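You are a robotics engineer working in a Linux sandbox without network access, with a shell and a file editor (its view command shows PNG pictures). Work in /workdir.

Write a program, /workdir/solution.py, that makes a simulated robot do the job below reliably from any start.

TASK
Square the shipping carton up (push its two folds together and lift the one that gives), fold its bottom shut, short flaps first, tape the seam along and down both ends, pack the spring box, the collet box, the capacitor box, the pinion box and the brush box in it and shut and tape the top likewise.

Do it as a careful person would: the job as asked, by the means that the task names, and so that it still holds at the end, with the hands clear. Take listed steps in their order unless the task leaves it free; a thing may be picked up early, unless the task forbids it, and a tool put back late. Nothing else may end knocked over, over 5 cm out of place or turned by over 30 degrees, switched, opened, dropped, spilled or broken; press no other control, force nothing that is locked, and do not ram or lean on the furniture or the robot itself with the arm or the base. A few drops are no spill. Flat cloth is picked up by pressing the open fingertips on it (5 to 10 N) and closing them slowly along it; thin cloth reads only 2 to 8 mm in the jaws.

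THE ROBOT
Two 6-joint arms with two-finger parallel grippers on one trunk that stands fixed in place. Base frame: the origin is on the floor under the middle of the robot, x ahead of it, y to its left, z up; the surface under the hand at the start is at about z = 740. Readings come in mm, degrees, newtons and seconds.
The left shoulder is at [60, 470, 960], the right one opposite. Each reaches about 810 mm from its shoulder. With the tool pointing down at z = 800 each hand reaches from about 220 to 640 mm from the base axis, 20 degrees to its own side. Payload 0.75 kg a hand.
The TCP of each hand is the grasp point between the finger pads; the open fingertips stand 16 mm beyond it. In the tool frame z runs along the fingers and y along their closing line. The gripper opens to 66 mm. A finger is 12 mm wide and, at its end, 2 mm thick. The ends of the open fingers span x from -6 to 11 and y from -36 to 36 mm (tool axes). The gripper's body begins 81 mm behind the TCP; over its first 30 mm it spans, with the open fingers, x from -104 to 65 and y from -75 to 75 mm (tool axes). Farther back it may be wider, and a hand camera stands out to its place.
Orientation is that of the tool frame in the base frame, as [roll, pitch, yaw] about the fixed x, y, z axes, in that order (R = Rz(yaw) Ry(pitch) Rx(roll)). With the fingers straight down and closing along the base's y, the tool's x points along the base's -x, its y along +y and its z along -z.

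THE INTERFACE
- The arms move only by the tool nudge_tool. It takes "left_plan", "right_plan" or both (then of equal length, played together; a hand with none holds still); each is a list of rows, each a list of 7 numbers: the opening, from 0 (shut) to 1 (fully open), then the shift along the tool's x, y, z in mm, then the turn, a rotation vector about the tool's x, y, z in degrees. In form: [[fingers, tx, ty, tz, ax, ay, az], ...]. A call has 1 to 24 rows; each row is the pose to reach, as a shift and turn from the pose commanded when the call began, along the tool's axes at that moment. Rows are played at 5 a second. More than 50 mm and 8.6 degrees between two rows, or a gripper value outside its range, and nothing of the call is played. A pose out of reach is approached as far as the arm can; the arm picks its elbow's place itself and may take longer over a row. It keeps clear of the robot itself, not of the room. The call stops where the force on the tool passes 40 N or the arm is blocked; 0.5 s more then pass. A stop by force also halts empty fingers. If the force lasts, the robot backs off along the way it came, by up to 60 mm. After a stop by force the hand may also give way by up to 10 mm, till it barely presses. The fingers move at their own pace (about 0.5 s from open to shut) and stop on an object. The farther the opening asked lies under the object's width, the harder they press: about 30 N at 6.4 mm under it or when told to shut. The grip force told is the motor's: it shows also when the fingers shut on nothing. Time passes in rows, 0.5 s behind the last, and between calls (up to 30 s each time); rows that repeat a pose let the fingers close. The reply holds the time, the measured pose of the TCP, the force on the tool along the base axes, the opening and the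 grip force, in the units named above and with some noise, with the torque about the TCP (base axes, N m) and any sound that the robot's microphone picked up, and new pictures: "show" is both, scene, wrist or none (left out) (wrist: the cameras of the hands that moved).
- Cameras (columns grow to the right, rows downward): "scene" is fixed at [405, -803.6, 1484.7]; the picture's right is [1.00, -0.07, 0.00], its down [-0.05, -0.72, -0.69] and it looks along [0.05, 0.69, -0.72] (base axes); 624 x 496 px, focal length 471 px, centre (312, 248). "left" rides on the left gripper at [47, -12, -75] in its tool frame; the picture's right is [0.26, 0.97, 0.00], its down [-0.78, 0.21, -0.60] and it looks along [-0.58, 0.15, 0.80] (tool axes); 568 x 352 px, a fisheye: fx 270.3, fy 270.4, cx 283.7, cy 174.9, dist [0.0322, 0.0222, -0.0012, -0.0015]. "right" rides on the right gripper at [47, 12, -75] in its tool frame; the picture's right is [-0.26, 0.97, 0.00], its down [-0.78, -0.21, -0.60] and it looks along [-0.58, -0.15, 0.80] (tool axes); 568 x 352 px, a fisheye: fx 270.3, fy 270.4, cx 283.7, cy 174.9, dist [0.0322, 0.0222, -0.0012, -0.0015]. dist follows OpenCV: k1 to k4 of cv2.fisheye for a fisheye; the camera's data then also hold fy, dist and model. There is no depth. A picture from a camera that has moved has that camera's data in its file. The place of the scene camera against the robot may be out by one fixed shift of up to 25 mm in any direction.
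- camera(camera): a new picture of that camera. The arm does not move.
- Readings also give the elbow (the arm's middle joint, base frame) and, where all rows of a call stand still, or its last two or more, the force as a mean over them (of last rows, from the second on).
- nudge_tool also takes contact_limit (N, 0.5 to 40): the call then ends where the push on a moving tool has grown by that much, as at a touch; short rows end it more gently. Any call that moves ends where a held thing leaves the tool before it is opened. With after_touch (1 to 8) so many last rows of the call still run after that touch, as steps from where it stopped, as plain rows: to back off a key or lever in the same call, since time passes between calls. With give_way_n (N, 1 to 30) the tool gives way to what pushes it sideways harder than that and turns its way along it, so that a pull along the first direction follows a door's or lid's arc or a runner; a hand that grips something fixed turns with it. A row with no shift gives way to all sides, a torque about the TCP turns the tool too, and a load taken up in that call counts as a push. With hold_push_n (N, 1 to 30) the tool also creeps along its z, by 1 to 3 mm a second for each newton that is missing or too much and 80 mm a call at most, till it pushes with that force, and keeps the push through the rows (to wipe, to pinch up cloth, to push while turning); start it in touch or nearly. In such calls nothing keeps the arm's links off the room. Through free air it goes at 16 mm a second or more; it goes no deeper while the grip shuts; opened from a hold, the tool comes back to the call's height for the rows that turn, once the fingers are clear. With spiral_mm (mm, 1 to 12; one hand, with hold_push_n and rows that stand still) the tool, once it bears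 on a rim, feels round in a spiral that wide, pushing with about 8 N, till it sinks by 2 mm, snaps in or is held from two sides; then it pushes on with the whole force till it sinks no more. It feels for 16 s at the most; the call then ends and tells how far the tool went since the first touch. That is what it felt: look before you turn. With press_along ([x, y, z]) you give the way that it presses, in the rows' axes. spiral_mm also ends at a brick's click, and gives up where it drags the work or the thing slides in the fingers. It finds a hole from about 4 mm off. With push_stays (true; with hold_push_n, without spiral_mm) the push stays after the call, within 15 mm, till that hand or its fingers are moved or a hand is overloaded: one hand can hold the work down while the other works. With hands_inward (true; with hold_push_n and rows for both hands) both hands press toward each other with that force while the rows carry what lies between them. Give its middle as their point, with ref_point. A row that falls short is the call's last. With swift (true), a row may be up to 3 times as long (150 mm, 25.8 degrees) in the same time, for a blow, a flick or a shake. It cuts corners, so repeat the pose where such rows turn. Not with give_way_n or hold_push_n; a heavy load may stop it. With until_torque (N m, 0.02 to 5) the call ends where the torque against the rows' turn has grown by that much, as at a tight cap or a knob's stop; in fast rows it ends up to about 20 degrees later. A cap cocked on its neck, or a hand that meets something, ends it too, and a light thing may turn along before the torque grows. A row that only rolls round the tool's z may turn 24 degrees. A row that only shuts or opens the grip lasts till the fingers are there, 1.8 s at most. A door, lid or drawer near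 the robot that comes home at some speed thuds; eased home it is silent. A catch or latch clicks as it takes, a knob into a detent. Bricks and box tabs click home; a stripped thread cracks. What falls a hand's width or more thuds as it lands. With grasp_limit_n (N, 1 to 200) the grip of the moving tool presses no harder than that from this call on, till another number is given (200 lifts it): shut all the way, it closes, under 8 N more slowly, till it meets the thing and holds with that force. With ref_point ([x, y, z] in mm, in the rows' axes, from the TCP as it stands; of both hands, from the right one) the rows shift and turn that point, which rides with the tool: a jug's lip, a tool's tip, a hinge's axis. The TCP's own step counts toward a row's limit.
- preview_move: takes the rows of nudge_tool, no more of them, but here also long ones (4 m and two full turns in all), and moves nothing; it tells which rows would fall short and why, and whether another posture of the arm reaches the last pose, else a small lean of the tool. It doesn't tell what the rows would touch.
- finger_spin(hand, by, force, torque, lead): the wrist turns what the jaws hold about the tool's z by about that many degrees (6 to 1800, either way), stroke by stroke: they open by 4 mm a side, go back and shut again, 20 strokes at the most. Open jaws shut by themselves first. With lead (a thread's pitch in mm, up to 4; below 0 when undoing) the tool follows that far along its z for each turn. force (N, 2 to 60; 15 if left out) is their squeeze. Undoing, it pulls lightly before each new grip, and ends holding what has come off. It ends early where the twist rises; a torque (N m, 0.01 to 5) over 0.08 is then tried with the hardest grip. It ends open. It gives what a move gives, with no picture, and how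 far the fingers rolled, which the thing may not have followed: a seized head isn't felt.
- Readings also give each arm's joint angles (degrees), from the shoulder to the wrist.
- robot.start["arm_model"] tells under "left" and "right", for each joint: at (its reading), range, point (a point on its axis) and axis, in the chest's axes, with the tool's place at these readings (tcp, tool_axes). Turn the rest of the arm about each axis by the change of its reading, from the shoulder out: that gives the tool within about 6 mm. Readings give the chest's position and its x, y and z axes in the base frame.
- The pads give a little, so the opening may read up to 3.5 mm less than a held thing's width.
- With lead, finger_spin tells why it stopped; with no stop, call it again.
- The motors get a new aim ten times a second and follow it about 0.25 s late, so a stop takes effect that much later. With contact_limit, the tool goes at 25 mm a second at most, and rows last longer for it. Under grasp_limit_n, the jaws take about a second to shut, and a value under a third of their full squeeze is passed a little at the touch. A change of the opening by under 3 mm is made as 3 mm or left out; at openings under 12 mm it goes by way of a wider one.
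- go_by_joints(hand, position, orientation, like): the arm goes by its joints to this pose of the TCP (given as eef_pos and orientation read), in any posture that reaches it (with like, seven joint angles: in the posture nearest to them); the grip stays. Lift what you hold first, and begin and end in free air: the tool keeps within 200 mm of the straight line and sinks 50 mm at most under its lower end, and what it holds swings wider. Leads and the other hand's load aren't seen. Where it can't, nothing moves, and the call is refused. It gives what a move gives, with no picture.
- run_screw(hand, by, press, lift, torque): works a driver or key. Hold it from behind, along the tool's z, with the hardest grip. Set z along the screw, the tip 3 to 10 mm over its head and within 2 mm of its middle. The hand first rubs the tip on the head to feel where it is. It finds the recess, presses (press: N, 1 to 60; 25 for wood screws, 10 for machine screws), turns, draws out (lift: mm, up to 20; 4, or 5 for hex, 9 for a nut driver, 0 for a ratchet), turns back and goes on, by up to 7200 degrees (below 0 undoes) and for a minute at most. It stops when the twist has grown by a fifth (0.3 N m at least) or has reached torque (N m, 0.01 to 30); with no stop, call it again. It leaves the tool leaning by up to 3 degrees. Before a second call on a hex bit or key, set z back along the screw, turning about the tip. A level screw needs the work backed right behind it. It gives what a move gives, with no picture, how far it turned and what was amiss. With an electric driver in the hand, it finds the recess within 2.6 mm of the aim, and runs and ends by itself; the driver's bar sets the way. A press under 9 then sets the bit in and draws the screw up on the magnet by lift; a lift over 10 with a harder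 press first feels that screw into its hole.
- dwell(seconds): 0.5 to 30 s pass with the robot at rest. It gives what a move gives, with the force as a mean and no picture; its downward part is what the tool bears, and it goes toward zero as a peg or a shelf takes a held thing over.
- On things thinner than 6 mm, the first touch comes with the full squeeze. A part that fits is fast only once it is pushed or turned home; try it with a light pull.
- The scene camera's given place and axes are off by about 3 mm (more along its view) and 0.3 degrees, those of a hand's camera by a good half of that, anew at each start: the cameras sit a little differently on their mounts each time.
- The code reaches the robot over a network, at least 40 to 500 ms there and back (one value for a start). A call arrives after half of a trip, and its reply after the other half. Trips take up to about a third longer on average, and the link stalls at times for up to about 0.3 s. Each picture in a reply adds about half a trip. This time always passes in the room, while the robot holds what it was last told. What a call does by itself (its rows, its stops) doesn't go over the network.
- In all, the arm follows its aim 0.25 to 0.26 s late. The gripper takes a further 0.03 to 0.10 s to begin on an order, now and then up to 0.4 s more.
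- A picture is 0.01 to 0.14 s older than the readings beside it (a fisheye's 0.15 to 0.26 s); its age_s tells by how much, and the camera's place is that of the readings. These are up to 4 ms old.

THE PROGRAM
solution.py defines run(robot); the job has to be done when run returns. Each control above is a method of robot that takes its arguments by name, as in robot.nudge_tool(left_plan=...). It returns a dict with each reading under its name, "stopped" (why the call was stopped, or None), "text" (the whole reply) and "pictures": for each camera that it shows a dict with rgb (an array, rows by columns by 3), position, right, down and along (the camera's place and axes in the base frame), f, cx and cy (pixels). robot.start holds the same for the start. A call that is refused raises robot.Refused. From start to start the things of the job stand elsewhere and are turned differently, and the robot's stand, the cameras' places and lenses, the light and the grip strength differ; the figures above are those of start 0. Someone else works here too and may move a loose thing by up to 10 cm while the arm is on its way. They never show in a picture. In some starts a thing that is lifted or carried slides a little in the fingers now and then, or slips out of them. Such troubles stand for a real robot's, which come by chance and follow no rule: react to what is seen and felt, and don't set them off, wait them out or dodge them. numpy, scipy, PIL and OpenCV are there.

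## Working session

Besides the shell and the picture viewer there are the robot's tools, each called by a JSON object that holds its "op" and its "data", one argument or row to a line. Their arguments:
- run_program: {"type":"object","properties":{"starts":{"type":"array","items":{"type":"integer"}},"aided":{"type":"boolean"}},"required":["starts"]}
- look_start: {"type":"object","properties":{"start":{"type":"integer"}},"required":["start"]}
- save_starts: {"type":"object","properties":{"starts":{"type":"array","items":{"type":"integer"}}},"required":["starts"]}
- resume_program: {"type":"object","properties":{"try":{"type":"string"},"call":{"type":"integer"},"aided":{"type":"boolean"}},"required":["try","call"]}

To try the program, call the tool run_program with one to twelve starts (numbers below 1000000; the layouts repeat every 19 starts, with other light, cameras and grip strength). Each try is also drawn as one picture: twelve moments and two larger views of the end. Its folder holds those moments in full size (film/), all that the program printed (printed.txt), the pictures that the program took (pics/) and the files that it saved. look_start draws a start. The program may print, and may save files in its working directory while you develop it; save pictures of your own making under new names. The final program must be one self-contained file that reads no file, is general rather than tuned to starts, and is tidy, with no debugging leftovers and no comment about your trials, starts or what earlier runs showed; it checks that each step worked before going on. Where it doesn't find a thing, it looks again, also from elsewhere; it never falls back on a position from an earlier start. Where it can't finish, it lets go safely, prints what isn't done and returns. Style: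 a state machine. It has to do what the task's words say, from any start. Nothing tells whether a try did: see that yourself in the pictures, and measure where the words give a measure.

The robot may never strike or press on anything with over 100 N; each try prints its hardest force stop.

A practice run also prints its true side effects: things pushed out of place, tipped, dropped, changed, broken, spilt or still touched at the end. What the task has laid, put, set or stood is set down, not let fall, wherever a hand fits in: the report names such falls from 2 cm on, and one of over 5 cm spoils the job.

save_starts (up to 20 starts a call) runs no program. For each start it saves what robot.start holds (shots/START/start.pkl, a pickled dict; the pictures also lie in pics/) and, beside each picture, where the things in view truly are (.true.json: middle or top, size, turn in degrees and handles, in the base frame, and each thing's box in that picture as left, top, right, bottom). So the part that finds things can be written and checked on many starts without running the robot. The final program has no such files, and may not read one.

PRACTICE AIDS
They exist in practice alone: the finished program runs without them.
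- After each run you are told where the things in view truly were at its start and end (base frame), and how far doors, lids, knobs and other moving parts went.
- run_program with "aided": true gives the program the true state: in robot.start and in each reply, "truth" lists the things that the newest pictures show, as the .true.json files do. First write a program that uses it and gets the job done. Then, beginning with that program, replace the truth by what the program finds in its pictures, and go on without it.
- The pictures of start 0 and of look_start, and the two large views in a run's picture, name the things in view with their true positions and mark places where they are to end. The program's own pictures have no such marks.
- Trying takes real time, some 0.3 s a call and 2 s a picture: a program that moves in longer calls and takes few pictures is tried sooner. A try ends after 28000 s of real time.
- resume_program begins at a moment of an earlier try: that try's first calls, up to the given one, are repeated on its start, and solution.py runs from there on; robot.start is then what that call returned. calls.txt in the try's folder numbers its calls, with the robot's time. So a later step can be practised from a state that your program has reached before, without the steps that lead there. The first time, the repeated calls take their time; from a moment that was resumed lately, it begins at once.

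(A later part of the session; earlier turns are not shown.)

```bash
cd /workdir; sed -n 1,420p src/40_job.py
```

```text
# ---------------------------------------------------------------- the job

def pinch(flap, along, height, lean, facing):
    """The hand that takes a flap by its faces, leaning in the flap's plane."""
    return flap @ Pose(np.array([along, 0, height]), axes(-Z * cos(lean) - X * sin(lean), facing * X))


def leaning(place, toward, lean, front=-Z):
    """The hand whose wrist leans from the vertical toward a level direction, with its camera toward `front`."""
    return Pose(place, axes(-Z * cos(lean) - toward * sin(lean), front))


def peering(place, target, roll=0.0):
    """The hand whose camera looks at a target from a place."""
    sight = unit(np.subtract(target, place))
    attitude = axes(sight, -sight * [1, 1, 0]) @ turn(Z, roll) @ turn(Y, 22)
    return Pose(place + attitude @ [-47, 0, 91], attitude)


def astray(thing, other, distance, angle):
    return norm(thing.pose.p - other.pose.p) > distance or thing.pose.angle_to(other.pose) > angle


class Job:
    """The state machine. A state does one step; `decide` names the next from what has been seen and felt since."""

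    WORK, WORK_YAW = np.array([445.0, -160.0]), -45.0
    PARKED = np.array([-25, -45, 120, 0, 85, 0.0])
    TRIES = {"clear": 14, "pack": 8, "seek": 8, "place": 7}

    def __init__(self, robot):
        self.rig = Rig(robot)
        self.left, self.right = self.rig.arms
        self.sides = {self.left: -1, self.right: 1}
        self.eyes = Eyes(self.rig)
        self.rig.obstacles = lambda: self.clutter() + (self.carton.blocks() if self.carton else [])
        self.carton, self.guesses, self.places = None, [], []
        self.gun = self.gun_home = self.gun_hold = None
        self.boxes, self.packed, self.held = {}, set(), None
        self.taped, self.fresh_tape, self.seam_shift = 0, False, np.zeros(3)
        self.tries = Counter()

    def run(self):
        while state := self.decide():
            name = state.__name__
            self.tries[name] += 1
            if self.tries[name] > self.TRIES.get(name, 5):
                return self.give_up(name)
            self.note(state)
            try:
                state()
            except (Setback, ValueError, self.rig.robot.Refused) as setback:
                print(f"{name}: {setback}")
                self.retreat()
        self.park(*self.rig.arms)
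        print("The carton is packed, shut and taped.")

    def decide(self):
        if self.carton is None:
            return self.survey
        if self.held:
            return self.put_back
        if self.gun_hold is not None:
            return self.tape if not self.guesses and self.next_step() == self.tape else self.put_gun
        if self.guesses:
            return self.inspect
        if self.gun is None or len(self.boxes) + len(self.packed) < len(BOXES):
            return self.seek
        step = self.next_step()
        return self.take_gun if step == self.tape or astray(self.gun, self.gun_home, 35, 20) else step

    def next_step(self):
        """What the carton needs next."""
        carton = self.carton
        short, long = min(carton.bends[0:4:2]), min(carton.bends[1:4:2])
        if self.taped == 2:
            return None
        if carton.lying and carton.shear < 14:
            if any(map(self.in_the_way, self.boxes.items())):
                return self.clear
            return self.slide if carton.shear < 6 and astray(carton, self.at_opening(), 22, 7) else self.open_up
        if self.taped == 1 and not carton.has_bottom:
            return self.swing if astray(carton, self.at_turning(), 25, 10) else self.turn_over
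        if self.fresh_tape and not carton.lying:
            return self.check_tape
        if carton.lying or astray(carton, self.at_work(), 35, 14):
            return self.place
        if carton.shear < 81:
            return self.square_up
        if long > 40:
            return self.tape
        if self.taped and self.boxes:
            return self.splay if max(carton.bends[1:4:2]) > -35 else self.pack
        if short > 80 or max(carton.bends[1:4:2]) > 25:
            return self.fold_long
        return self.crease_short if short < 18 else self.fold_short

    def retreat(self):
        """Stops pushing, lets go of the carton and lifts the hands out of touch; notes a load that is gone."""
        rig = self.rig
        laden = [arm for arm in rig.arms if len(arm.cargo)]
        low = [arm for arm in rig.arms if arm.pose.p[2] < TABLE + 230 and arm not in laden]
        if low:
            with suppress(Setback, rig.robot.Refused):
                rig.move({arm: arm.pose for arm in low})
                rig.jaws({arm: (arm.opening + 14) / 66 for arm in low})
                rig.move({arm: [arm.pose.back(30), arm.pose.back(30) + 110 * Z] for arm in low}, step=15)
        for arm in laden:
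            with suppress(Setback, rig.robot.Refused):
                rig.move({arm: arm.pose + np.clip(TABLE + 330 - arm.pose.p[2], 0, 110) * Z}, step=15)
            if arm.opening < 12:
                if self.gun_hold is not None:
                    self.gun = None
                    self.hold_gun(None)
                self.held, arm.cargo = None, np.zeros((0, 4))

    def give_up(self, name):
        for step in [self.put_back] * bool(self.held) + [self.put_gun] * (self.gun_hold is not None) + [self.retreat]:
            with suppress(Setback, self.rig.robot.Refused):
                step()
        undone = ["the bottom is not shut and taped"] * (self.taped < 1) + [f"the {n} box is not packed" for n in BOXES if n not in self.packed]
        undone += ["the top is not shut and taped"] * (self.taped < 2) or ["the tape gun is not back in its place"]
        print(f"Giving up at '{name}':", "; ".join(undone) + ".")

    def clutter(self, but=None):
        """The loose things on the table."""
        blocks = [box.blocks()[0] for name, box in self.boxes.items() if name != but]
        return blocks + (self.gun.bulk() if self.gun and self.gun_hold is None and but != "gun" else [])

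    def park(self, *arms):
        for arm in arms:
            self.rig.travel(arm, self.PARKED, grip=1.0)

    def at_work(self, yaw=WORK_YAW):
        """The carton standing at the work place."""
        height = Carton.ON_BOTTOM if self.carton.has_bottom else Carton.ON_FLAPS
        return self.carton.moved(upright([*self.WORK, TABLE + height], yaw))

    def at_opening(self):
        """The flat carton at the nearest place where both hands reach its folds, clear of the tape gun."""
        flat = self.carton
        place = np.clip(flat.pose.p, [435, -185, 0], [455, -110, 1000])
        pose = Pose(place, flat.pose.R).turned(Z, np.clip(flat.yaw, -97, -85) - flat.yaw)
        while pose.p[1] < -70 and min(gap(block, pose.at([275, 0, 0])) for block in self.gun.bulk()) < 55:
            pose = pose + 5 * Y
        return flat.moved(pose)

    def at_turning(self):
        return self.carton.moved(self.at_work(-70).pose + 20 * Y)

    # ---- looking

    LOOKOUTS = {"left": [(380, 260, 1100), (400, 150, 1120), (450, 260, 1100), (300, 100, 1150)],
                "right": [(190, -270, 1130), (200, -150, 1150), (150, -400, 1150), (400, -450, 1120)]}
    TOUR = [((380, 260, 1100), (430, 130), (330, -430, 1100), (600, -520)),
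            ((300, 150, 1120), (480, -50), (330, -250, 1150), (445, -160)),
            ((450, 330, 1050), (520, 200), (450, -600, 1080), (600, -450)),
            ((450, 50, 1150), (445, -160), (250, -400, 1080), (450, -450))]
    CALIBRATION = [(400, 150, 1120, 0), (300, 100, 1000, 50), (300, 100, 1000, -50), (430, 60, 1050, 110), (430, 60, 1050, -110)]

    def peer(self, arm, place, target, roll=0.0):
        self.rig.begin(arm, {0: [arm.within_reach(peering(np.array(place, float), target, roll))]}, 1.0)

    def survey(self):
        """Finds the flat carton, and the errors of cameras and arms from how the hands see it."""
        rig, eyes, again = self.rig, self.eyes, self.tries["survey"] - 1
        for arm in rig.arms:
            rig.travel(arm, self.PARKED + [-20 * (again % 3), 0, -15 * (again % 2), 0, 0, 0], grip=1.0)
        scene, = eyes.views("scene")
        eyes.balance([scene], ())
        flat = Carton(upright([460, -220, TABLE + 6.6], -80) @ Pose(np.zeros(3), turn(X, 90)), 2.0, (0.0,) * 8)
        carton, share = eyes.locate([scene], "carton", flat, radius=240, turns=range(-48, 49, 8))
        if share < eyes.FAINT:
            raise Setback("the flat carton is not in sight")
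        eyes.balance([scene], carton.blocks())
        shots = {arm: [] for arm in rig.arms}
        for arm, side in self.sides.items():
            for x, y, z, roll in self.CALIBRATION:
                self.peer(arm, (x, -125 - side * (y + 125), z + 15 * again), carton.pose.p + 50 * Y * (side < 0), roll)
                shots[arm].append((arm.joints, eyes.views(arm.name)[0]))
            self.park(arm)
        if astray(eyes.locate(eyes.views("scene"), "carton", carton)[0], carton, 6, 2):
            raise Setback("the carton has moved")
        self.carton = eyes.calibrate(scene, carton, shots)

    def seek(self):
        """Looks for the tape gun and the boxes whose places are not known, each time from elsewhere."""
        stop = self.TOUR[(self.tries["seek"] - 1) % len(self.TOUR)]
        self.park(*self.rig.arms)
        views = self.eyes.views("scene")
        self.peer(self.left, stop[0], (*stop[1], TABLE))
        self.peer(self.right, stop[2], (*stop[3], TABLE))
        views += self.eyes.views("left", "right")
        if self.gun is None:
            gun, share = self.eyes.find(views, "gun", [Gun(upright([0, 0, TABLE + Gun.ON_SIDE], 0))], self.rig.obstacles())
            if share < self.eyes.FAINT:
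                raise Setback("the tape gun is not in sight")
            self.gun, self.gun_home = gun, self.gun_home or gun
        for name in [name for name in BOXES if name not in self.boxes and name not in self.packed]:
            if self.inside(views, name):
                self.packed.add(name)
                continue
            box, share = self.eyes.find(views, name, Box.shapes(name), self.rig.obstacles())
            if share >= self.eyes.FAINT:
                self.boxes[name] = box
        if len(self.boxes) + len(self.packed) < len(BOXES):
            raise Setback("a box is not in sight")
        if len(self.places) < 100:
            self.places = self.eyes.free_places(views, self.rig.obstacles())
        del self.tries["seek"]

    def inside(self, views, name):
        """Whether the views show a box in the open carton."""
        room = Block(self.carton.pose, np.array([Carton.LENGTH, Carton.WIDTH, Carton.HEIGHT]) / 2)
        return self.carton.has_bottom and not self.carton.lying and any(gap(room, place) < 0 for place in spots(views, name, TABLE + 35))

    def inspect(self):
        """Looks at the carton with all three cameras, from lookouts that leave the scene camera's sight free."""
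        corners = np.array([self.carton.corner(*signs) for signs in itertools.product((1, -1), repeat=2)])
        sight = np.linspace(corners, self.eyes.scene_place, 20).reshape(-1, 3)
        for arm in self.rig.arms:
            def hiding(place):
                balls = arm.balls(arm.ease([peering(np.array(place, float), self.carton.pose.p)])[1])
                return (np.linalg.norm(sight[:, None] - balls[:, :3], axis=2) < balls[:, 3] + 15).any(1).sum()

            places = sorted(self.LOOKOUTS[arm.name], key=hiding)
            self.peer(arm, places[(self.tries["inspect"] - 1) % len(places)], self.carton.pose.p)
        carton, share = self.eyes.carton(self.eyes.views("scene", "left", "right"), self.guesses, self.clutter())
        if share < self.eyes.FAINT:
            raise Setback("the carton is not in sight")
        self.carton, self.guesses = carton, []
        del self.tries["inspect"]

    def confirm(self, *arms):
        """Looks whether the carton is still in its place, just before the hands touch it."""
        views = self.eyes.views("scene", *[arm.name for arm in arms])
        carton, share = self.eyes.locate(views, "carton", self.carton, self.clutter())
        if share >= self.eyes.FAINT and not astray(carton, self.carton, 14, 6):
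            return
        self.tries["doubt"] += share < self.eyes.PLAIN
        if share >= self.eyes.PLAIN or self.tries["doubt"] < 4:
            self.expect(carton)
            self.done()
            raise Setback("the carton is not as it was")

    def expect(self, *outcomes):
        """Notes how the carton may be after the step that begins now, the intended way first."""
        self.guesses = [*outcomes, self.carton]

    def done(self):
        """Takes the carton to be as intended till it is looked at."""
        self.carton = self.guesses[0]

    def feel_flap(self, *arms):
        if not all(0.8 < arm.opening < 10 for arm in arms):
            raise Setback("the fingers have missed the flap")

    # ---- the boxes

    # In the order of packing: along, across, the hand's lean and heading. The tall boxes keep out of the short flaps' way.
    SLOTS = {"pinion": (0, -45, 10, 270), "spring": (-69, -32, 19, 180), "brush": (70, -32, 19, 0),
             "collet": (-30, 35, -11, 270), "capacitor": (31, 36, -11, 270)}

    def box_grips(self, name, box, packing):
        """The grips that fit a box, the plainer ones first; to pack it, the hand has to lean clear of the short flaps."""
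        quarters = [q for q in (0, 2, 1, 3) if box.size[1 - q % 2] <= (box.size[1] if packing else 56)]
        leans, skews = (self.SLOTS[name][2:3], [0]) if packing else ((0, 12, -12, 24, -24, 35, -35), (0, 12, -12))
        return sorted(itertools.product(quarters, leans, skews),
                      key=lambda g: abs(g[1]) + 2 * abs(g[2]) + 3 * box.size[1 - g[0] % 2])

    def rate_grip(self, arm, box, grip, blocks):
        """How easily a hand takes a box that lies so among blocks, or sets it down there."""
        hand = box.pose @ box.grip(*grip)
        if arm.slack(hand) < 0:
            return -99.0
        spread = min(box.size[1 - grip[0] % 2] + 24, 66) / 2
        fingers = hand.at([[x * (6 + 0.4 * back), y * (spread + 3 + 0.3 * back), -back]
                           for x in (-1, 0, 1) for y in (-1, 1) for back in (0, 15, 30, 60)])
        room = 3 * min(gap(block, fingers).min() for block in blocks)
        return room if room < 0 else min(room, arm.ease([hand + 70 * Z, hand], blocks)[0], 12)

    def best_grip(self, arm, name, box, packing=False, blocks=None):
        best, blocks = (-99.0, None), blocks or self.clutter(but=name) + self.carton.blocks()
        for grip in self.box_grips(name, box, packing):
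            best = max(best, (self.rate_grip(arm, box, grip, blocks), grip), key=lambda pair: pair[0])
            if best[0] >= 12:
                break
        return best

    def spot(self, arm, name, guess):
        """Finds a box on the table with the camera of the hand above it, and notes its place."""
        self.boxes.pop(name, None)
        views, covers = self.eyes.views(arm.name), self.rig.obstacles()
        found = self.eyes.locate(views, name, guess, covers, 42)
        if found[1] < self.eyes.PLAIN:
            found = max(found, self.eyes.find(views, name, [guess], covers), key=lambda result: result[1])
        if found[1] < self.eyes.FAINT + 0.1 - 0.07 * self.tries["lost", name]:
            self.tries["lost", name] += 1
            raise Setback(f"the {name} box is not where it was")
        self.boxes[name] = found[0]
        return found[0]

    def pick(self, arm, name, grip):
        """Takes a box off the table; gives the hand's pose in the box's frame."""
        rig, known = self.rig, self.boxes[name]
        hand, width = known.pose @ known.grip(*grip), known.size[1 - grip[0] % 2]
        rig.begin(arm, {0: [hand.back(85), hand + 28 * Z, hand]}, (width + 24) / 66)
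        box = self.spot(arm, name, known)
        if astray(box, known, 25, 20):
            raise Setback(f"the {name} box has moved")
        del self.boxes[name]
        hand, hold = box.pose @ box.grip(*grip), box.grip(*grip[:2])
        rig.move({arm: hand + 28 * Z})
        rig.settle([arm])
        rig.move({arm: hand}, step=10)
        rig.jaws({arm: 0.0})
        self.note(("picked", name, grip))
        if abs(arm.opening + 1.5 - width) > 5:
            raise Setback(f"the fingers have missed the {name} box")
        self.held, arm.cargo = (arm, name, box, hold), np.array([[*hold.inverse().p, 42]])
        rig.move({arm: hand + 80 * Z}, step=15)
        return hold

    def set_down(self, hand, height):
        """Lowers the held box till it stands, lets go and rises by a height."""
        rig, arm = self.rig, self.held[0]
        rig.move({arm: hand + 22 * Z}, step=18)
        rig.settle([arm])
        if arm.opening < 12:
            raise Setback("the box has slipped out")
        rig.move({arm: Goal(hand, push=-2 * Z)}, step=6)
        self.note(("down", self.held[1]))
        rig.jaws({arm: (arm.opening + 11) / 66}, 3)
        self.held, arm.cargo = None, np.zeros((0, 4))
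        rig.move({arm: hand + height * Z}, step=18)

    def put_back(self, place=None):
        """Sets the held box on the table, by default where it was taken from."""
        arm, name, box, hold = self.held
        box = place or box
        self.rig.begin(arm, {0: [box.pose @ hold + 80 * Z, box.pose @ hold]})
        self.set_down(box.pose @ hold, 45)
        self.rig.move({arm: (box.pose @ hold).back(85)})
        self.spot(arm, name, box)
        self.park(arm)

    def shift_box(self, name, wish, radius, wanted):
        """Moves a box, by whichever arm can, to the free place nearest to a wished one where it is wanted."""
        box, blocks = self.boxes[name], self.clutter(but=name) + self.carton.blocks()
        places = [np.r_[place[:2], box.pose.p[2]] for place in self.places if norm(place[:2] - wish) < radius]
        places = [place for place in places if min(gap(block, place) for block in blocks) > norm(box.size[:2]) / 2 + 12]
        places.sort(key=lambda place: norm(place[:2] - wish))
        for arm in self.rig.arms:
            rating, grip = self.best_grip(arm, name, box)
            for place, yaw in itertools.product(places if rating > 0 else [], range(0, 360, 20)):
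                moved = box.moved(upright(place, yaw))
                if self.rate_grip(arm, moved, grip[:2], blocks) > 6 and wanted(moved):
                    self.park(self.rig.arms[arm is self.left])
                    self.pick(arm, name, grip)
                    self.put_back(moved)
                    return True
        return False

    def in_the_way(self, item, margin=0):
        """Whether a box lies where the carton or a hand needs room, or could not be fetched later."""
        (name, box), flat = item, self.at_opening()
        opened = Carton(upright([*self.WORK, TABLE + Carton.ON_BOTTOM], self.WORK_YAW), 90.0, (0, -55, 0, -55) + (90,) * 4)
        zones = [Block(upright([*self.WORK, TABLE], -55), np.array([185.0, 125, 60])),
                 Block(upright(flat.corner(-1, -1), flat.yaw), np.array([85.0, 45, 60])),
                 Block(upright(flat.pose.at([0, 0, 50]), flat.yaw), np.array([195.0, 190, 60])),
                 Block(upright(self.carton.pose.p, self.carton.yaw), np.array([195.0, 135, 60]))]
        return min(gap(zone, box.footprint()).min() for zone in zones) < margin or \
            self.best_grip(self.left, name, box, blocks=opened.blocks())[0] < 1 + margin / 5

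    def clear(self):
        """Moves a box that is in the way to the left."""
        boxes = sorted(filter(self.in_the_way, self.boxes.items()), key=lambda item: -item[1].pose.p[1])
        for margin, (name, _) in itertools.product((28, 10), boxes):
            if self.shift_box(name, [420, 260], 330, lambda box: not self.in_the_way((name, box), margin)):
                return
        raise Setback("a box cannot be moved out of the way")

    def pack(self):
        """Packs the next box with the right hand, or has it moved to where that hand can take it."""
        for name in [name for name in self.SLOTS if name in self.boxes]:
            rating, grip = self.best_grip(self.right, name, self.boxes[name], True)
            if rating > 3:
                return self.stow(name, grip)
            if self.shift_box(name, self.WORK + [-75, 215], 90, lambda box: self.best_grip(self.right, name, box, True)[0] > 9):
                return
        raise Setback("no box can be passed to the right hand")

    def stow(self, name, grip):
        """Sets a box in its slot. The hand tilts and comes down from the middle, to keep clear of the walls."""
        rig, arm, (along, across, _, facing) = self.rig, self.right, self.SLOTS[name]
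        floor = -Carton.ON_BOTTOM + Carton.BOARD * (1 + (abs(along) > 0))
        inward = turn(Y, -7 * np.sign(along)) if facing % 180 else turn(X, 7 * np.sign(across))
        slot = Pose(np.array([along, across, floor + self.boxes[name].size[2] / 2 + 3]), inward @ turn(Z, facing - 90 * grip[0]))
        self.park(self.left)
        hand = self.carton.pose @ slot @ self.pick(arm, name, grip)
        above = hand + self.carton.pose.R @ [-0.1 * along, -0.25 * across, 180]
        rig.begin(arm, {0: [above, hand]})
        self.confirm(arm)
        self.expect()
        rig.settle([arm])
        self.set_down(hand, 180)
        if self.inside(self.eyes.views(arm.name), name):
            self.packed.add(name)
            del self.tries["pack"]

    # ---- the carton

    def slide(self):
        """Drags the flat carton under the fingertips to where it is opened; from afar, first with the right hand alone."""
        rig, carton, target, arms = self.rig, self.carton, self.at_opening(), self.rig.arms
        if norm(carton.pose.at([-130, 0, 30]) - self.left.shoulder) > 715:
            target, arms = carton.moved(Pose(target.pose.p + 12 * Y, carton.pose.R)), [self.right]
```

```bash
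cd /workdir; sed -n 420,915p src/40_job.py
```

```text
        def hand(arm, stage, choice):
            (lean, facing), place = choice, stage.pose.at([130 * self.sides[arm] * (len(arms) - 1), 5, 30])
            return leaning(place, unit((arm.shoulder - place) * [1, 1, 0]), lean, facing * Z)

        choices = list(itertools.product((10, 20, 28, 35), (-1, 1)))
        self.park(*[arm for arm in rig.arms if arm not in arms])
        chosen = {arm: rig.begin(arm, {c: [hand(arm, carton, c) + 70 * Z, hand(arm, carton, c), hand(arm, target, c)] for c in choices},
                                 0.0 if len(arms) > 1 else 1.0, self.clutter(), enough=15) for arm in arms}
        self.confirm(*arms)
        self.expect(target)
        rig.move({arm: hand(arm, carton, chosen[arm]) + 20 * Z for arm in arms})
        rig.move({arm: Goal(hand(arm, carton, chosen[arm]), push=-5 * Z) for arm in arms}, step=8)
        self.note(list(chosen.values()))
        goals = {arm: hand(arm, target, chosen[arm]) for arm in arms}
        rig.move({arm: Goal(goal, push=2 * unit(goal.p - arm.target.p + 0.1) - 5 * Z) for arm, goal in goals.items()}, step=10)
        self.note("dragged")
        rig.move({arm: [arm.pose + 10 * Z, arm.pose + 70 * Z] for arm in arms}, step=15)
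        self.done()

    def open_up(self):
        """Pushes the flat carton's folds together and lifts the right one, between the fingertips, till the short walls stand."""
        rig, left, right, carton = self.rig, self.left, self.right, self.carton
        along, _, front = carton.pose.R.T
        again, raised = self.tries["open_up"] - 1, max(carton.shear, 2)
        openings = {left: 3.0, right: 14.0 - 3 * (again % 2)}

        def nail(arm, place):
            """The hand whose inner fingertip is at a place."""
            outward = self.sides[arm] * along
            return leaning(place + (openings[arm] / 2 + 2) * (outward * cos(30) - Z * sin(30)), outward, 30, front)

        def squeeze(poses, force, weight):
            return {arm: Goal(pose, push=-force * self.sides[arm] * along - weight * (arm is left or raised < 4) * Z)
                    for arm, pose in poses.items()}

        def span():
            return along @ (right.pose.p - left.pose.p)

        folds = {arm: carton.corner(side, side) for arm, side in self.sides.items()}
        folds[left][2] = TABLE + (openings[left] + 4) * sin(30)
        starts = {arm: nail(arm, folds[arm] + 12 * side * along) for arm, side in self.sides.items()}
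        for arm, start in starts.items():
            rig.begin(arm, {0: [start + 70 * Z, start]}, openings[arm] / 66)
        self.confirm(left, right)
        self.expect(*[carton.sheared(shear).settled() for shear in (62, 45, 30, 16)])
        rig.move({arm: start + 20 * Z for arm, start in starts.items()})
        rig.settle(rig.arms)
        rig.move(squeeze(starts, 0, 8), step=8)
        self.note(("down", round(span())))
        level, shut = right.pose.p[2] - starts[right].p[2], span() - 24
        touches = {arm: arm.pose - 12 * side * along for arm, side in self.sides.items()}
        for force in (6, 9):
            rig.move(squeeze(touches, force, 4), step=6)
            touches = {arm: arm.pose for arm in rig.arms}
            self.note(("touch", round(span() - shut)))
        hinge = touches[left].p + (Carton.LENGTH + 3) * along
        hinge += front * (front @ (touches[right].p - hinge)) + (TABLE + Carton.BOARD + level - hinge[2]) * Z

        def cage(angle, force, lean=30, opening=24, weight=0):
            fold = hinge + Carton.WIDTH * (along * cos(angle) + Z * sin(angle))
            place = fold + (Carton.BOARD - opening / 2 * sin(lean)) * Z - 0.3 * opening * along
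            return Goal(leaning(place, along, lean, front), opening / 66, -force * along - weight * Z)

        def stop(force):
            return Goal(touches[left], push=0.8 * force * along - 6 * Z)

        if span() < shut - 30:
            raise Setback("the fingertips do not bear on both folds")
        hardest, low = 15 + 2 * again, max(raised, 11)
        rig.move({left: [stop(12), stop(hardest)], right: [cage(low, force, 30, openings[right]) for force in (12, hardest)]}, step=6)
        self.note(("pushed", round(span() - shut)))
        rig.move({left: [stop(14), stop(9), stop(5)], right: [cage(20, 14, 30, 16), cage(30, 9, 30, 20), cage(45, 4, 35)]}, step=8)
        self.note(("45", round(span() - shut)))
        if span() > shut - 44:
            rig.move({left: stop(6), right: [cage(20, 6), cage(5, 4)]}, step=10)
            raise Setback("the folds do not give")
        rig.move({left: stop(3), right: [cage(angle, 3, lean, weight=2) for angle, lean in ((62, 40), (78, 45), (95, 45))]}, step=10)
        self.note("95")
        rig.wait(10)
        free = cage(74, 0, 45).pose + 5 * Z
        rig.move({left: stop(1), right: [cage(85, 0, 45), free, free + 85 * along]}, step=10)
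        self.note("let go")
        rig.move({left: [touches[left] - 15 * along + 5 * Z, touches[left] - 25 * along + 90 * Z], right: free + 90 * along + 50 * Z}, step=20)
        self.done()

    def place(self):
        """Brings the carton to the work place, standing."""
        if self.carton.lying or min(self.carton.bends[1:4:2]) < 35:
            self.carry(self.at_work(self.WORK_YAW - 10 * (self.carton.shear < 60)))
        else:
            self.shove(self.at_work())

    def carry(self, target):
        """Moves the carton by a flap to where the target stands; by a flap that leans, or with a load, it stays on the table."""
        rig, arm, carton, lying = self.rig, self.right, self.carton, self.carton.lying
        flaps = [Carton.LEFT] if lying else [Carton.RIGHT, Carton.LEFT] + [Carton.FAR, Carton.NEAR] * carton.has_bottom
        ways = {}
        for flap, dip, lean, along, facing in itertools.product([flap for flap in flaps if carton.bends[flap] < 35], (25, 35, 45) if lying else (0,),
                                                                (0, -20, 20, -40), (-55,) if lying else (0, -45, 45), (1, -1)):
            hold = pinch(carton.flap(flap), along, 35, lean, facing).turned(carton.flap(flap).R[:, 0], -dip) - 0.3 * dip * Z
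            goal = pinch(target.flap(flap), along, 35, lean, facing)
            height = goal.p[2] + (65 if lying else 20 * (abs(carton.bends[flap]) < 25 and not self.packed))
            ways[flap, dip, lean, along, facing] = [hold.back(80), hold, hold + (height - hold.p[2]) * Z,
                                                    goal + (height - goal.p[2]) * Z, goal, goal.back(75)]
        self.park(self.left)
        choice = rig.begin(arm, ways, 1.0)
        self.confirm(arm)
        self.expect(target)
        self.note(choice)
        _, hold, raised, above, goal, after = ways[choice]
        rig.move({arm: hold}, step=15)
        self.note("around")
        rig.move({arm: Goal(hold + 2.2 * choice[1] * Z, 0.0)}, step=18)
        rig.jaws({arm: 0.0}, 2)
        self.note("pinched")
        self.feel_flap(arm)
        rig.move({arm: [raised, above, goal.toward(above, 0.2)]}, step=18, sweep=5)
        self.note("carried")
        rig.move({arm: Goal(goal, push=-3 * Z)}, step=5)
        rig.jaws({arm: 0.5})
        rig.move({arm: after}, step=20)
        self.done()

    def square_up(self):
        """Shears the standing carton by its long flaps far past square, so that it springs back to square."""
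        rig, carton = self.rig, self.carton
        flaps = {self.left: Carton.RIGHT, self.right: Carton.LEFT}
        leans = {self.left: (38, 44, 50), self.right: (15, 8, 0)}
        along = Carton.LENGTH / 2 - np.clip(32 / np.tan(np.radians(min(carton.shear, 80))), 52, 78)
        square = self.at_work().bent(range(4), 0.0)._replace(shear=88.0)
        lifted = square.moved(square.pose + 15 * Z)

        def hand(arm, stage, lean, facing):
            return pinch(stage.flap(flaps[arm]), along, 45, lean, facing)

        def goals(stages, force=0.0):
            apart = [unit(hand(self.right, stage, 0, 1).p - hand(self.left, stage, 0, 1).p) for stage in stages]
            return {arm: [Goal(hand(arm, stage, *choice), push=-force * self.sides[arm] * way) for stage, way in zip(stages, apart)]
                    for arm, choice in choices.items()}

        stages = [carton, carton.moved(carton.pose + 12 * Z)] + [lifted.sheared(shear) for shear in (60, 90, 115, 139)]
        choices = {arm: rig.begin(arm, {c: [hand(arm, carton, *c) + 70 * Z] + [hand(arm, stage, *c) for stage in stages]
                                        for c in itertools.product(leans[arm], (1, -1))}, 0.55) for arm in flaps}
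        self.note(list(choices.values()))
        self.confirm(*flaps)
        self.expect(square)
        rig.move(goals(stages[:1]), step=15)
        rig.settle(rig.arms)
        rig.jaws({arm: 0.0 for arm in flaps}, 5)
        self.note("pinched")
        self.feel_flap(*flaps)
        rig.move(goals(stages[1:4], 2), step=10)
        self.note("90")
        rig.move(goals(stages[4:], 5), step=10)
        self.note("138")
        rig.wait(14)
        self.note("held")
        rig.move(goals([lifted.sheared(112), lifted, square]), step=12)
        self.note("down")
        rig.jaws({arm: 0.5 for arm in flaps})
        rig.move({arm: arm.target.back(35) + 50 * Z for arm in flaps}, step=15)
        self.done()

    def crease_short(self):
        """Bends a short flap inward by pinching it and rolling the hand about its crease."""
        rig, arm, carton = self.rig, self.right, self.carton
        flap = Carton.NEAR if carton.bends[Carton.NEAR] < 18 else Carton.FAR

        def hand(bend, along, lean, facing):
            return pinch(carton.flap(flap, bend), along, 40, lean, facing)

        start = carton.bends[flap]
        choices = itertools.product((0, -12, 12, -24, 24), (0, -8, 8, -16, 16), (1, -1))
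        self.park(self.left)
        choice = rig.begin(arm, {c: [hand(start, *c).back(80), hand(start, *c), hand(55, *c)] for c in choices}, 0.7,
                           avoid=[carton.blocks()[4 + long] for long in (Carton.LEFT, Carton.RIGHT)])
        self.note(choice)
        self.confirm(arm)
        self.expect(carton.bent([flap], 30.0))
        rig.move({arm: hand(start, *choice)}, step=20)
        rig.jaws({arm: 0.0}, 5)
        self.feel_flap(arm)
        rig.move({arm: [Goal(hand(bend, *choice), push=-10 * Z) for bend in np.linspace(start, 55, 5)]}, sweep=4)
        self.note("rolled")
        rig.wait(8)
        rig.move({arm: [hand(55, *choice), hand(31, *choice)]}, sweep=4)
        rig.jaws({arm: 0.35}, 3)
        rig.move({arm: [hand(31, *choice).back(60), hand(31, *choice).back(60) + 50 * Z]}, step=20)
        self.done()

    def fold_short(self):
        """Pushes both short flaps deep into the carton, so that they spring back to level; any higher, they jam the long ones."""
        rig, carton = self.rig, self.carton
        flaps = {self.left: Carton.NEAR, self.right: Carton.FAR}
        leans = {50: 42, 80: 45, 95: 48, 110: 48, 125: 42, 137: 33, 146: 24}

        def finger(arm, bend, radius, force):
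            """The hand leans so far that its body stays beyond the ends of the long flaps."""
            flap, lean = carton.flap(flaps[arm], bend), np.interp(bend, list(leans), list(leans.values()))
            return Goal(leaning(flap.at([0, 8, radius]), carton.wall(flaps[arm]).R[:, 1], lean), 0.0, -force * flap.R[:, 1])

        for arm in flaps:
            rig.begin(arm, {0: [finger(arm, -5, 110, 0).pose, finger(arm, 146, 52, 0).pose]}, 0.0)
        self.confirm(*flaps)
        self.expect(carton.bent(flaps.values(), 87.0))
        rig.move({arm: finger(arm, 10, 56, 0) for arm in flaps})
        rig.settle(rig.arms, 3)
        rig.move({arm: [finger(arm, bend, 52, bend / 14) for bend in leans] for arm in flaps}, step=8, sweep=4)
        self.note("deep")
        rig.wait(17)
        rig.move({arm: [finger(arm, *step) for step in ((128, 52, 3), (100, 50, 0), (60, 52, 0), (0, 130, 0))] for arm in flaps}, step=14)
        self.done()

    def long_finger(self, arm, bend, radius, force, slant, face=1):
        """A shut hand that pushes at the outer (face 1) or inner (-1) face of the long flap on its side."""
        carton, side = self.carton, -self.sides[arm]
        flap = carton.flap(Carton.LEFT if side > 0 else Carton.RIGHT, bend)
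        along, across, _ = carton.pose.R.T
        lengthwise, outward = slant
        tool = -unit(Z + along * np.tan(np.radians(lengthwise)) + side * across * np.tan(np.radians(outward)))
        place, normal = flap.at([0, 4 * face, radius]), face * flap.R[:, 1]
        if face > 0 > bend:
            place, normal = flap.at([0, 4, Carton.FLAP]) - (Carton.FLAP - radius) * Z, side * across
        return Goal(Pose(place - 25 * along, axes(tool, -side * along)), 0.0, -force * normal)

    SLANTS = {("left", 1): [(-42, 38), (-48, 40), (-53, 42)], ("right", 1): [(15, 32), (25, 35), (35, 35)],
              ("left", -1): [(-38, 0), (-45, 0), (-52, 0)], ("right", -1): [(30, 5), (20, 5)]}

    def push_long(self, face, final):
        """Pushes both long flaps to a bend, from which they spring back. A flap that is shut already is held down first."""
        rig, carton = self.rig, self.carton
        starts = {self.left: carton.bends[Carton.LEFT], self.right: carton.bends[Carton.RIGHT]}
        holding = [arm for arm in starts if starts[arm] > 40 and face > 0]

        def beside(arm, slant):
            touch = self.long_finger(arm, starts[arm], 58, 1, slant, face)
            return touch.pose - 20 * touch.push

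        def pushing(arm, bend):
            if arm in holding:
                return self.long_finger(arm, 90, 62, 16, slants[arm])
            gone = max(face * (bend - starts[arm]), 0)
            return self.long_finger(arm, starts[arm] + face * gone, 59 + 3 * face, np.interp(gone, [0, 20, 70, 90], [2, 5, 6, 9]), slants[arm], face)

        slants = {arm: rig.begin(arm, {slant: [beside(arm, slant) + 75 * Z, beside(arm, slant), self.long_finger(arm, final, 58, 0, slant, face).pose]
                                       for slant in self.SLANTS[arm.name, face]}, 0.0, enough=10) for arm in starts}
        self.note(list(slants.values()))
        self.confirm(*starts)
        self.expect(carton.bent([Carton.LEFT, Carton.RIGHT], 0.59 * final))
        rig.move({arm: beside(arm, slants[arm]) for arm in starts})
        rig.settle(rig.arms, 3)
        for arm in holding:
            rig.move({arm: [self.long_finger(arm, 70, 60, 4, slants[arm]), pushing(arm, 90)]}, step=8)
        bends = np.arange(final, face * min(face * start for start in starts.values()), -14 * face)[::-1]
        rig.insist([{arm: pushing(arm, bend) for arm in starts} for bend in bends], 6 if face > 0 else 0)
        rig.wait(12)
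        rig.move({arm: [self.long_finger(arm, face * bend, radius, 0, slants[arm], face) for bend, radius in ((62, 55), (33, 58), (10, 125))]
                  for arm in starts}, step=12)
        self.done()

    def splay(self):
        """Spreads the long flaps so that a hand fits in."""
        self.push_long(-1, -95.0)

    def fold_long(self):
        """Pushes the long flaps down; they spring back to a gable."""
        self.push_long(1, 90.0)

    def shove(self, target):
        """Slides the shut carton over the table, caged at two opposite corners between open fingers."""
        rig, carton = self.rig, self.carton

        def hand(arm, stage, choice, away=0.0):
            side, (lean, facing) = self.sides[arm], choice
            outward = side * stage.pose.R @ heading(-45)
            place = stage.corner(side, -side) + (away - 23) * outward + 12 * Z
            return Goal(leaning(place, outward, lean, facing * Z), 1.0, -2.5 * outward * (away == 0))

        stages = [(carton, 22), (carton, 0), (target, 0), (target, 25)]
        choices = list(itertools.product((40, 32, 25, 48), (-1, 1)))
        chosen = {arm: rig.begin(arm, {c: [hand(arm, carton, c, 22).pose + 70 * Z] + [hand(arm, s, c, away).pose for s, away in stages]
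                                       for c in choices}, 1.0, self.clutter(), enough=15) for arm in rig.arms}
        self.note(list(chosen.values()))
        self.confirm(*rig.arms)
        self.expect(target)
        for stage, away in stages:
            rig.move({arm: hand(arm, stage, chosen[arm], away) for arm in rig.arms}, step=8, sweep=3)
            self.note(away)
        rig.move({arm: arm.target + 80 * Z for arm in rig.arms})
        self.done()

    def swing(self):
        """Turns the carton so that both hands reach its ends."""
        self.shove(self.at_turning())

    def turn_over(self):
        """Squeezes the carton's ends between both hands and lays it on its side, the open flaps toward the robot."""
        rig, carton, pivot = self.rig, self.carton, np.array([0, -25.0, 2])
        lying = carton.pose @ Pose(np.zeros(3), turn(X, -90))
        lying = lying + (TABLE + Carton.WIDTH / 2 + Carton.BOARD - lying.p[2]) * Z + 20 * carton.pose.R[:, 1]
        start, end = carton.pose.at(pivot), lying.at(pivot)
        stages = [(start, 0), (start + 45 * Z, 0), (start + 45 * Z, 45), (end + 30 * Z, 90), (end + 2 * Z, 90)]

        def hand(arm, stage, choice, away=0.0):
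            """Fingertips grip a wall only while they stand nearly square to it."""
            (place, roll), (dip, swing, facing) = stage, choice
            outward = self.sides[arm] * carton.pose.R[:, 0]
            pose = leaning(place + (Carton.LENGTH / 2 + Carton.BOARD + 1 + away) * outward, turn(Z, -swing) @ outward, 90 - dip)
            return pose.rolled(facing + self.sides[arm] * roll)

        def way(arm, choice):
            touch = hand(arm, stages[0], choice, 22)
            return [touch + 100 * Z, touch] + [hand(arm, stage, choice) for stage in stages]

        def goals(stages, force, away=0.0):
            return {arm: [Goal(hand(arm, stage, chosen[arm], away), push=-force * side * carton.pose.R[:, 0]) for stage in stages]
                    for arm, side in self.sides.items()}

        choices = [(*slant, facing) for slant in ((8, 0), (8, 8), (13, 0), (13, 8)) for facing in range(-180, 180, 45)]
        chosen = {arm: rig.begin(arm, {c: way(arm, c) for c in choices}, 0.0, self.clutter(), enough=15) for arm in rig.arms}
        self.note(list(chosen.values()))
        self.confirm(*rig.arms)
        self.expect(Carton(lying @ Pose(np.zeros(3), turn(X, 180)), 180 - carton.shear, (0.0,) * 4 + (90.0,) * 4))
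        rig.move(goals(stages[:1], 0, 22))
        rig.settle(rig.arms)
        rig.move(goals(stages[:1], 0), step=6)
        rig.move(goals(stages[:1], 11), step=6)
        self.note("squeezed")
        for stage in stages[1:]:
            rig.move(goals([stage], 11), step=10, sweep=5)
            self.note(stage[1:])
        rig.move(goals(stages[-1:], 0, 25), step=6)
        rig.move({arm: arm.target + 120 * Z for arm in rig.arms})
        self.done()

    # ---- the tape

    def hold_gun(self, hold):
        """Notes how the hand lies in the gun's frame, or that it has let go."""
        arm, self.gun_hold = self.right, hold
        if hold is None:
            arm.load, arm.contact, arm.cargo = None, np.zeros(3), np.zeros((0, 4))
        else:
            arm.load, arm.contact = (Gun.WEIGHT, hold.local([20, 0, 0])), hold.local(Gun.ROLLER)
            arm.cargo = np.column_stack([hold.local(Gun.BALLS[:, :3]), Gun.BALLS[:, 3]])

    def take_gun(self):
        """Takes the tape gun by its handle; it tips in the jaws till the handle rests against the hand."""
        rig, arm, known = self.rig, self.right, self.gun
        hand = known.pose @ Gun.grip(72)
        rig.begin(arm, {0: [hand.back(100), hand, hand + 190 * Z]}, 1.0)
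        gun, share = self.eyes.refine(self.eyes.views("right", "scene"), "gun", known, self.clutter(but="gun"), (20, 14, 10, 7, 5, 3))
        self.gun = None
        if share < self.eyes.FAINT - 0.1 * (1 + self.tries["lost", "gun"]) or astray(gun, known, 20, 10):
            self.tries["lost", "gun"] += 1
            self.gun_home = self.gun_home if astray(known, self.gun_home, 35, 20) else None
            raise Setback("the tape gun is not where it was")
        hand = gun.pose @ Gun.grip(72)
        rig.move({arm: hand.back(50)})
        rig.settle([arm])
        rig.move({arm: hand}, step=12)
        rig.settle([arm])
        rig.jaws({arm: 0.0}, 8, grasp_limit_n=max(22 - 3 * self.tries["take_gun"], 12))
        self.note("gripped")
        if not 16 < arm.opening < 28:
            raise Setback("the fingers have missed the tape gun's handle")
        self.hold_gun(Gun.grip(34))
        rig.move({arm: hand + 190 * Z}, step=10)
        rig.jaws({arm: 0.0}, grasp_limit_n=200)

    def roller(self, place, lean, push=NO_PUSH):
        """The goal that brings the gun's roller to a place in the lid's frame."""
        lid = self.carton.lid
        attitude = lid.R @ axes(-Y, X * sin(lean) - Z * cos(lean))
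        gun = Pose(lid.at(place + self.seam_shift) - attitude @ Gun.ROLLER, attitude)
        return Goal(gun @ self.gun_hold, 0.0, lid.R @ push)

    def land(self, place, normal, lean, force):
        """Sets the roller on a face with a force, and notes where the face is felt."""
        rig, arm = self.rig, self.right
        rig.move({arm: self.roller(place + 20 * normal, lean)}, step=12)
        rig.settle([arm])
        rig.move({arm: self.roller(place + 3 * normal, lean)}, step=5)
        self.note("near")
        for _ in range(4):
            rig.move({arm: self.roller(place, lean, -force * normal)}, step=5)
            short = (arm.pose.at(arm.contact) - arm.target.at(arm.contact)) @ self.carton.lid.R @ normal
            self.seam_shift += short * normal
            self.note(("land", round(short)))
            if abs(self.seam_shift @ normal) > 36:
                raise Setback("the roller does not meet the carton")
            if abs(short) < 2.5:
                return

    def stroke(self, start, end, normal, lean, lead=0, overrun=0):
        """Rolls tape on between two places on a face; where the tape is not heard to run, it tries beside that."""
        rig, arm = self.rig, self.right
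        places = np.linspace(start, end, int(norm(np.subtract(end, start)) / 40) + 2) + Gun.ROLLER_RADIUS * normal
        onward, done, middle = unit(places[1] - places[0]), 0, self.seam_shift[1]
        self.seam_shift = middle * Y
        for aside, force in ((0, 7), (0, 9), (14, 8), (-14, 8)):
            self.seam_shift[1], done = middle + aside, max(done - 1, 0)
            self.land(places[done], normal, lean, force)
            if lead and not done:
                rig.move({arm: self.roller(places[0] - lead * onward, lean, -force * normal)}, step=5)
            self.note(("pressed", self.seam_shift.round()))
            for place in places[done + 1:]:
                rips = rig.rips
                rig.move({arm: self.roller(place, lean, onward - force * normal)}, step=5)
                self.note("rolled")
                if rig.rips == rips:
                    break
                done += 1
            else:
                place = place + overrun * onward
                rig.move({arm: self.roller(place, lean, onward - force * normal)}, step=5)
                self.note("overrun")
            rig.move({arm: self.roller(place + 20 * normal, lean)}, step=8)
            if done == len(places) - 1:
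                return
        raise Setback("the tape does not take")

    def tape(self):
        """Rolls one strip up the far end, along the seam and down the near end, while the left hand holds the flaps."""
        rig, left, right, lid = self.rig, self.left, self.right, self.carton.lid
        end, self.seam_shift = Carton.LENGTH / 2 + Carton.BOARD, np.zeros(3)
        way = [self.roller(*goal) for goal in (([end + 40, 0, 75], 8), ([end + 30, 0, -55], 8), ([0, 0, 12], 12),
                                               ([-end, 0, 12], 12), ([-end - 30, 0, -55], 55))]
        rig.begin(right, {0: [goal.pose for goal in way]})
        self.peer(left, (400, 100, 1080), right.pose.at(right.contact / 2))
        views = self.eyes.views("scene", "left")
        hold, share = self.eyes.held_gun(views, self.gun_hold, self.carton.blocks())
        if share >= self.eyes.FAINT - 0.1:
            self.hold_gun(hold)
        if self.gun_hold.angle_to(Gun.grip(34)) > 16:
            self.put_gun()
            raise Setback("the tape gun has not tipped against the hand")
        press = leaning(lid.at([-65, 0, 0]), lid.R @ heading(150), 45)
        rig.begin(left, {0: [press + 95 * Z, press]}, 1.0)
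        self.confirm(left)
        self.expect(self.carton.bent(range(4), 90.0))
        self.fresh_tape = True
        rig.move({left: [press + 55 * Z, Goal(press + 35 * Z, push=-7 * Z), Goal(press, push=-20 * Z)]}, step=8)
        self.note("held")
        if abs(left.pose.p[2] - press.p[2] - 5) > 15:
            raise Setback("the flaps do not lie flat under the hand")
        self.stroke([end, 0, -49], [end, 0, -18], X, 8, overrun=24)
        rig.move({right: self.roller([end + 25, 0, 32], 10)}, step=12)
        self.stroke([end - 24, 0, 0], [5, 0, 0], Z, 12, lead=8)
        aside = leaning(lid.at([-10, 58, 0]), lid.R @ heading(135), 45)
        rig.move({left: [Goal(press + 25 * Z), Goal(aside + 25 * Z, 0.0), Goal(aside, push=-16 * Z)]}, step=12)
        self.note("aside")
        self.stroke([20, 0, 0], [18 - end, 0, 0], Z, 12, overrun=20)
        rig.move({right: self.roller([-end - 38, 0, 32], 55)}, step=12, sweep=4)
        self.stroke([-end, -6, -10], [-end, -6, -34], -X, 55, lead=10, overrun=8)
        self.seam_shift = np.zeros(3)
        rig.move({right: [self.roller([-end - 50, 0, 25], 50), self.roller([-end - 90, 0, 70], 30)]}, step=12)
        self.note("cut")
        rig.move({left: aside + 100 * Z})
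        self.done()

    def put_gun(self):
        """Lays the tape gun down where it was found."""
        rig, arm = self.rig, self.right
        down = self.gun_home.pose @ Gun.grip(72)
        self.park(self.left)
        rig.begin(arm, {0: [down + 190 * Z, down]})
        rig.move({arm: down + 3 * Z}, step=8)
        self.note("down")
        self.hold_gun(None)
        self.gun = self.gun_home
        rig.move({arm: down}, step=5)
        rig.jaws({arm: 0.8})
        rig.move({arm: down.back(110)}, step=15)
        gun, share = self.eyes.locate(self.eyes.views("right", "scene"), "gun", self.gun_home, self.clutter(but="gun"), 56)
        self.gun = gun if share >= self.eyes.FAINT else None

    def check_tape(self):
        """Looks whether the tape runs all along the seam and down both ends."""
        shut = self.carton.bent(range(4), 90.0)
        self.peer(self.left, shut.lid.at([-300, 90, 200]), shut.lid.at([-80, 0, 0]))
        self.peer(self.right, shut.lid.at([225, -160, 165]), shut.lid.at([95, 0, 0]))
        self.fresh_tape = False
        if not self.eyes.tape_is_whole(self.eyes.views("scene", "left", "right"), shut, 50 if self.tries["check_tape"] < 3 else 30):
            self.expect()
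            raise Setback("the tape is not whole")
        self.carton, self.taped = shut, self.taped + 1
        self.tries.clear()

    def note(self, what):
        pass


def run(robot):
    Job(robot).run()
```

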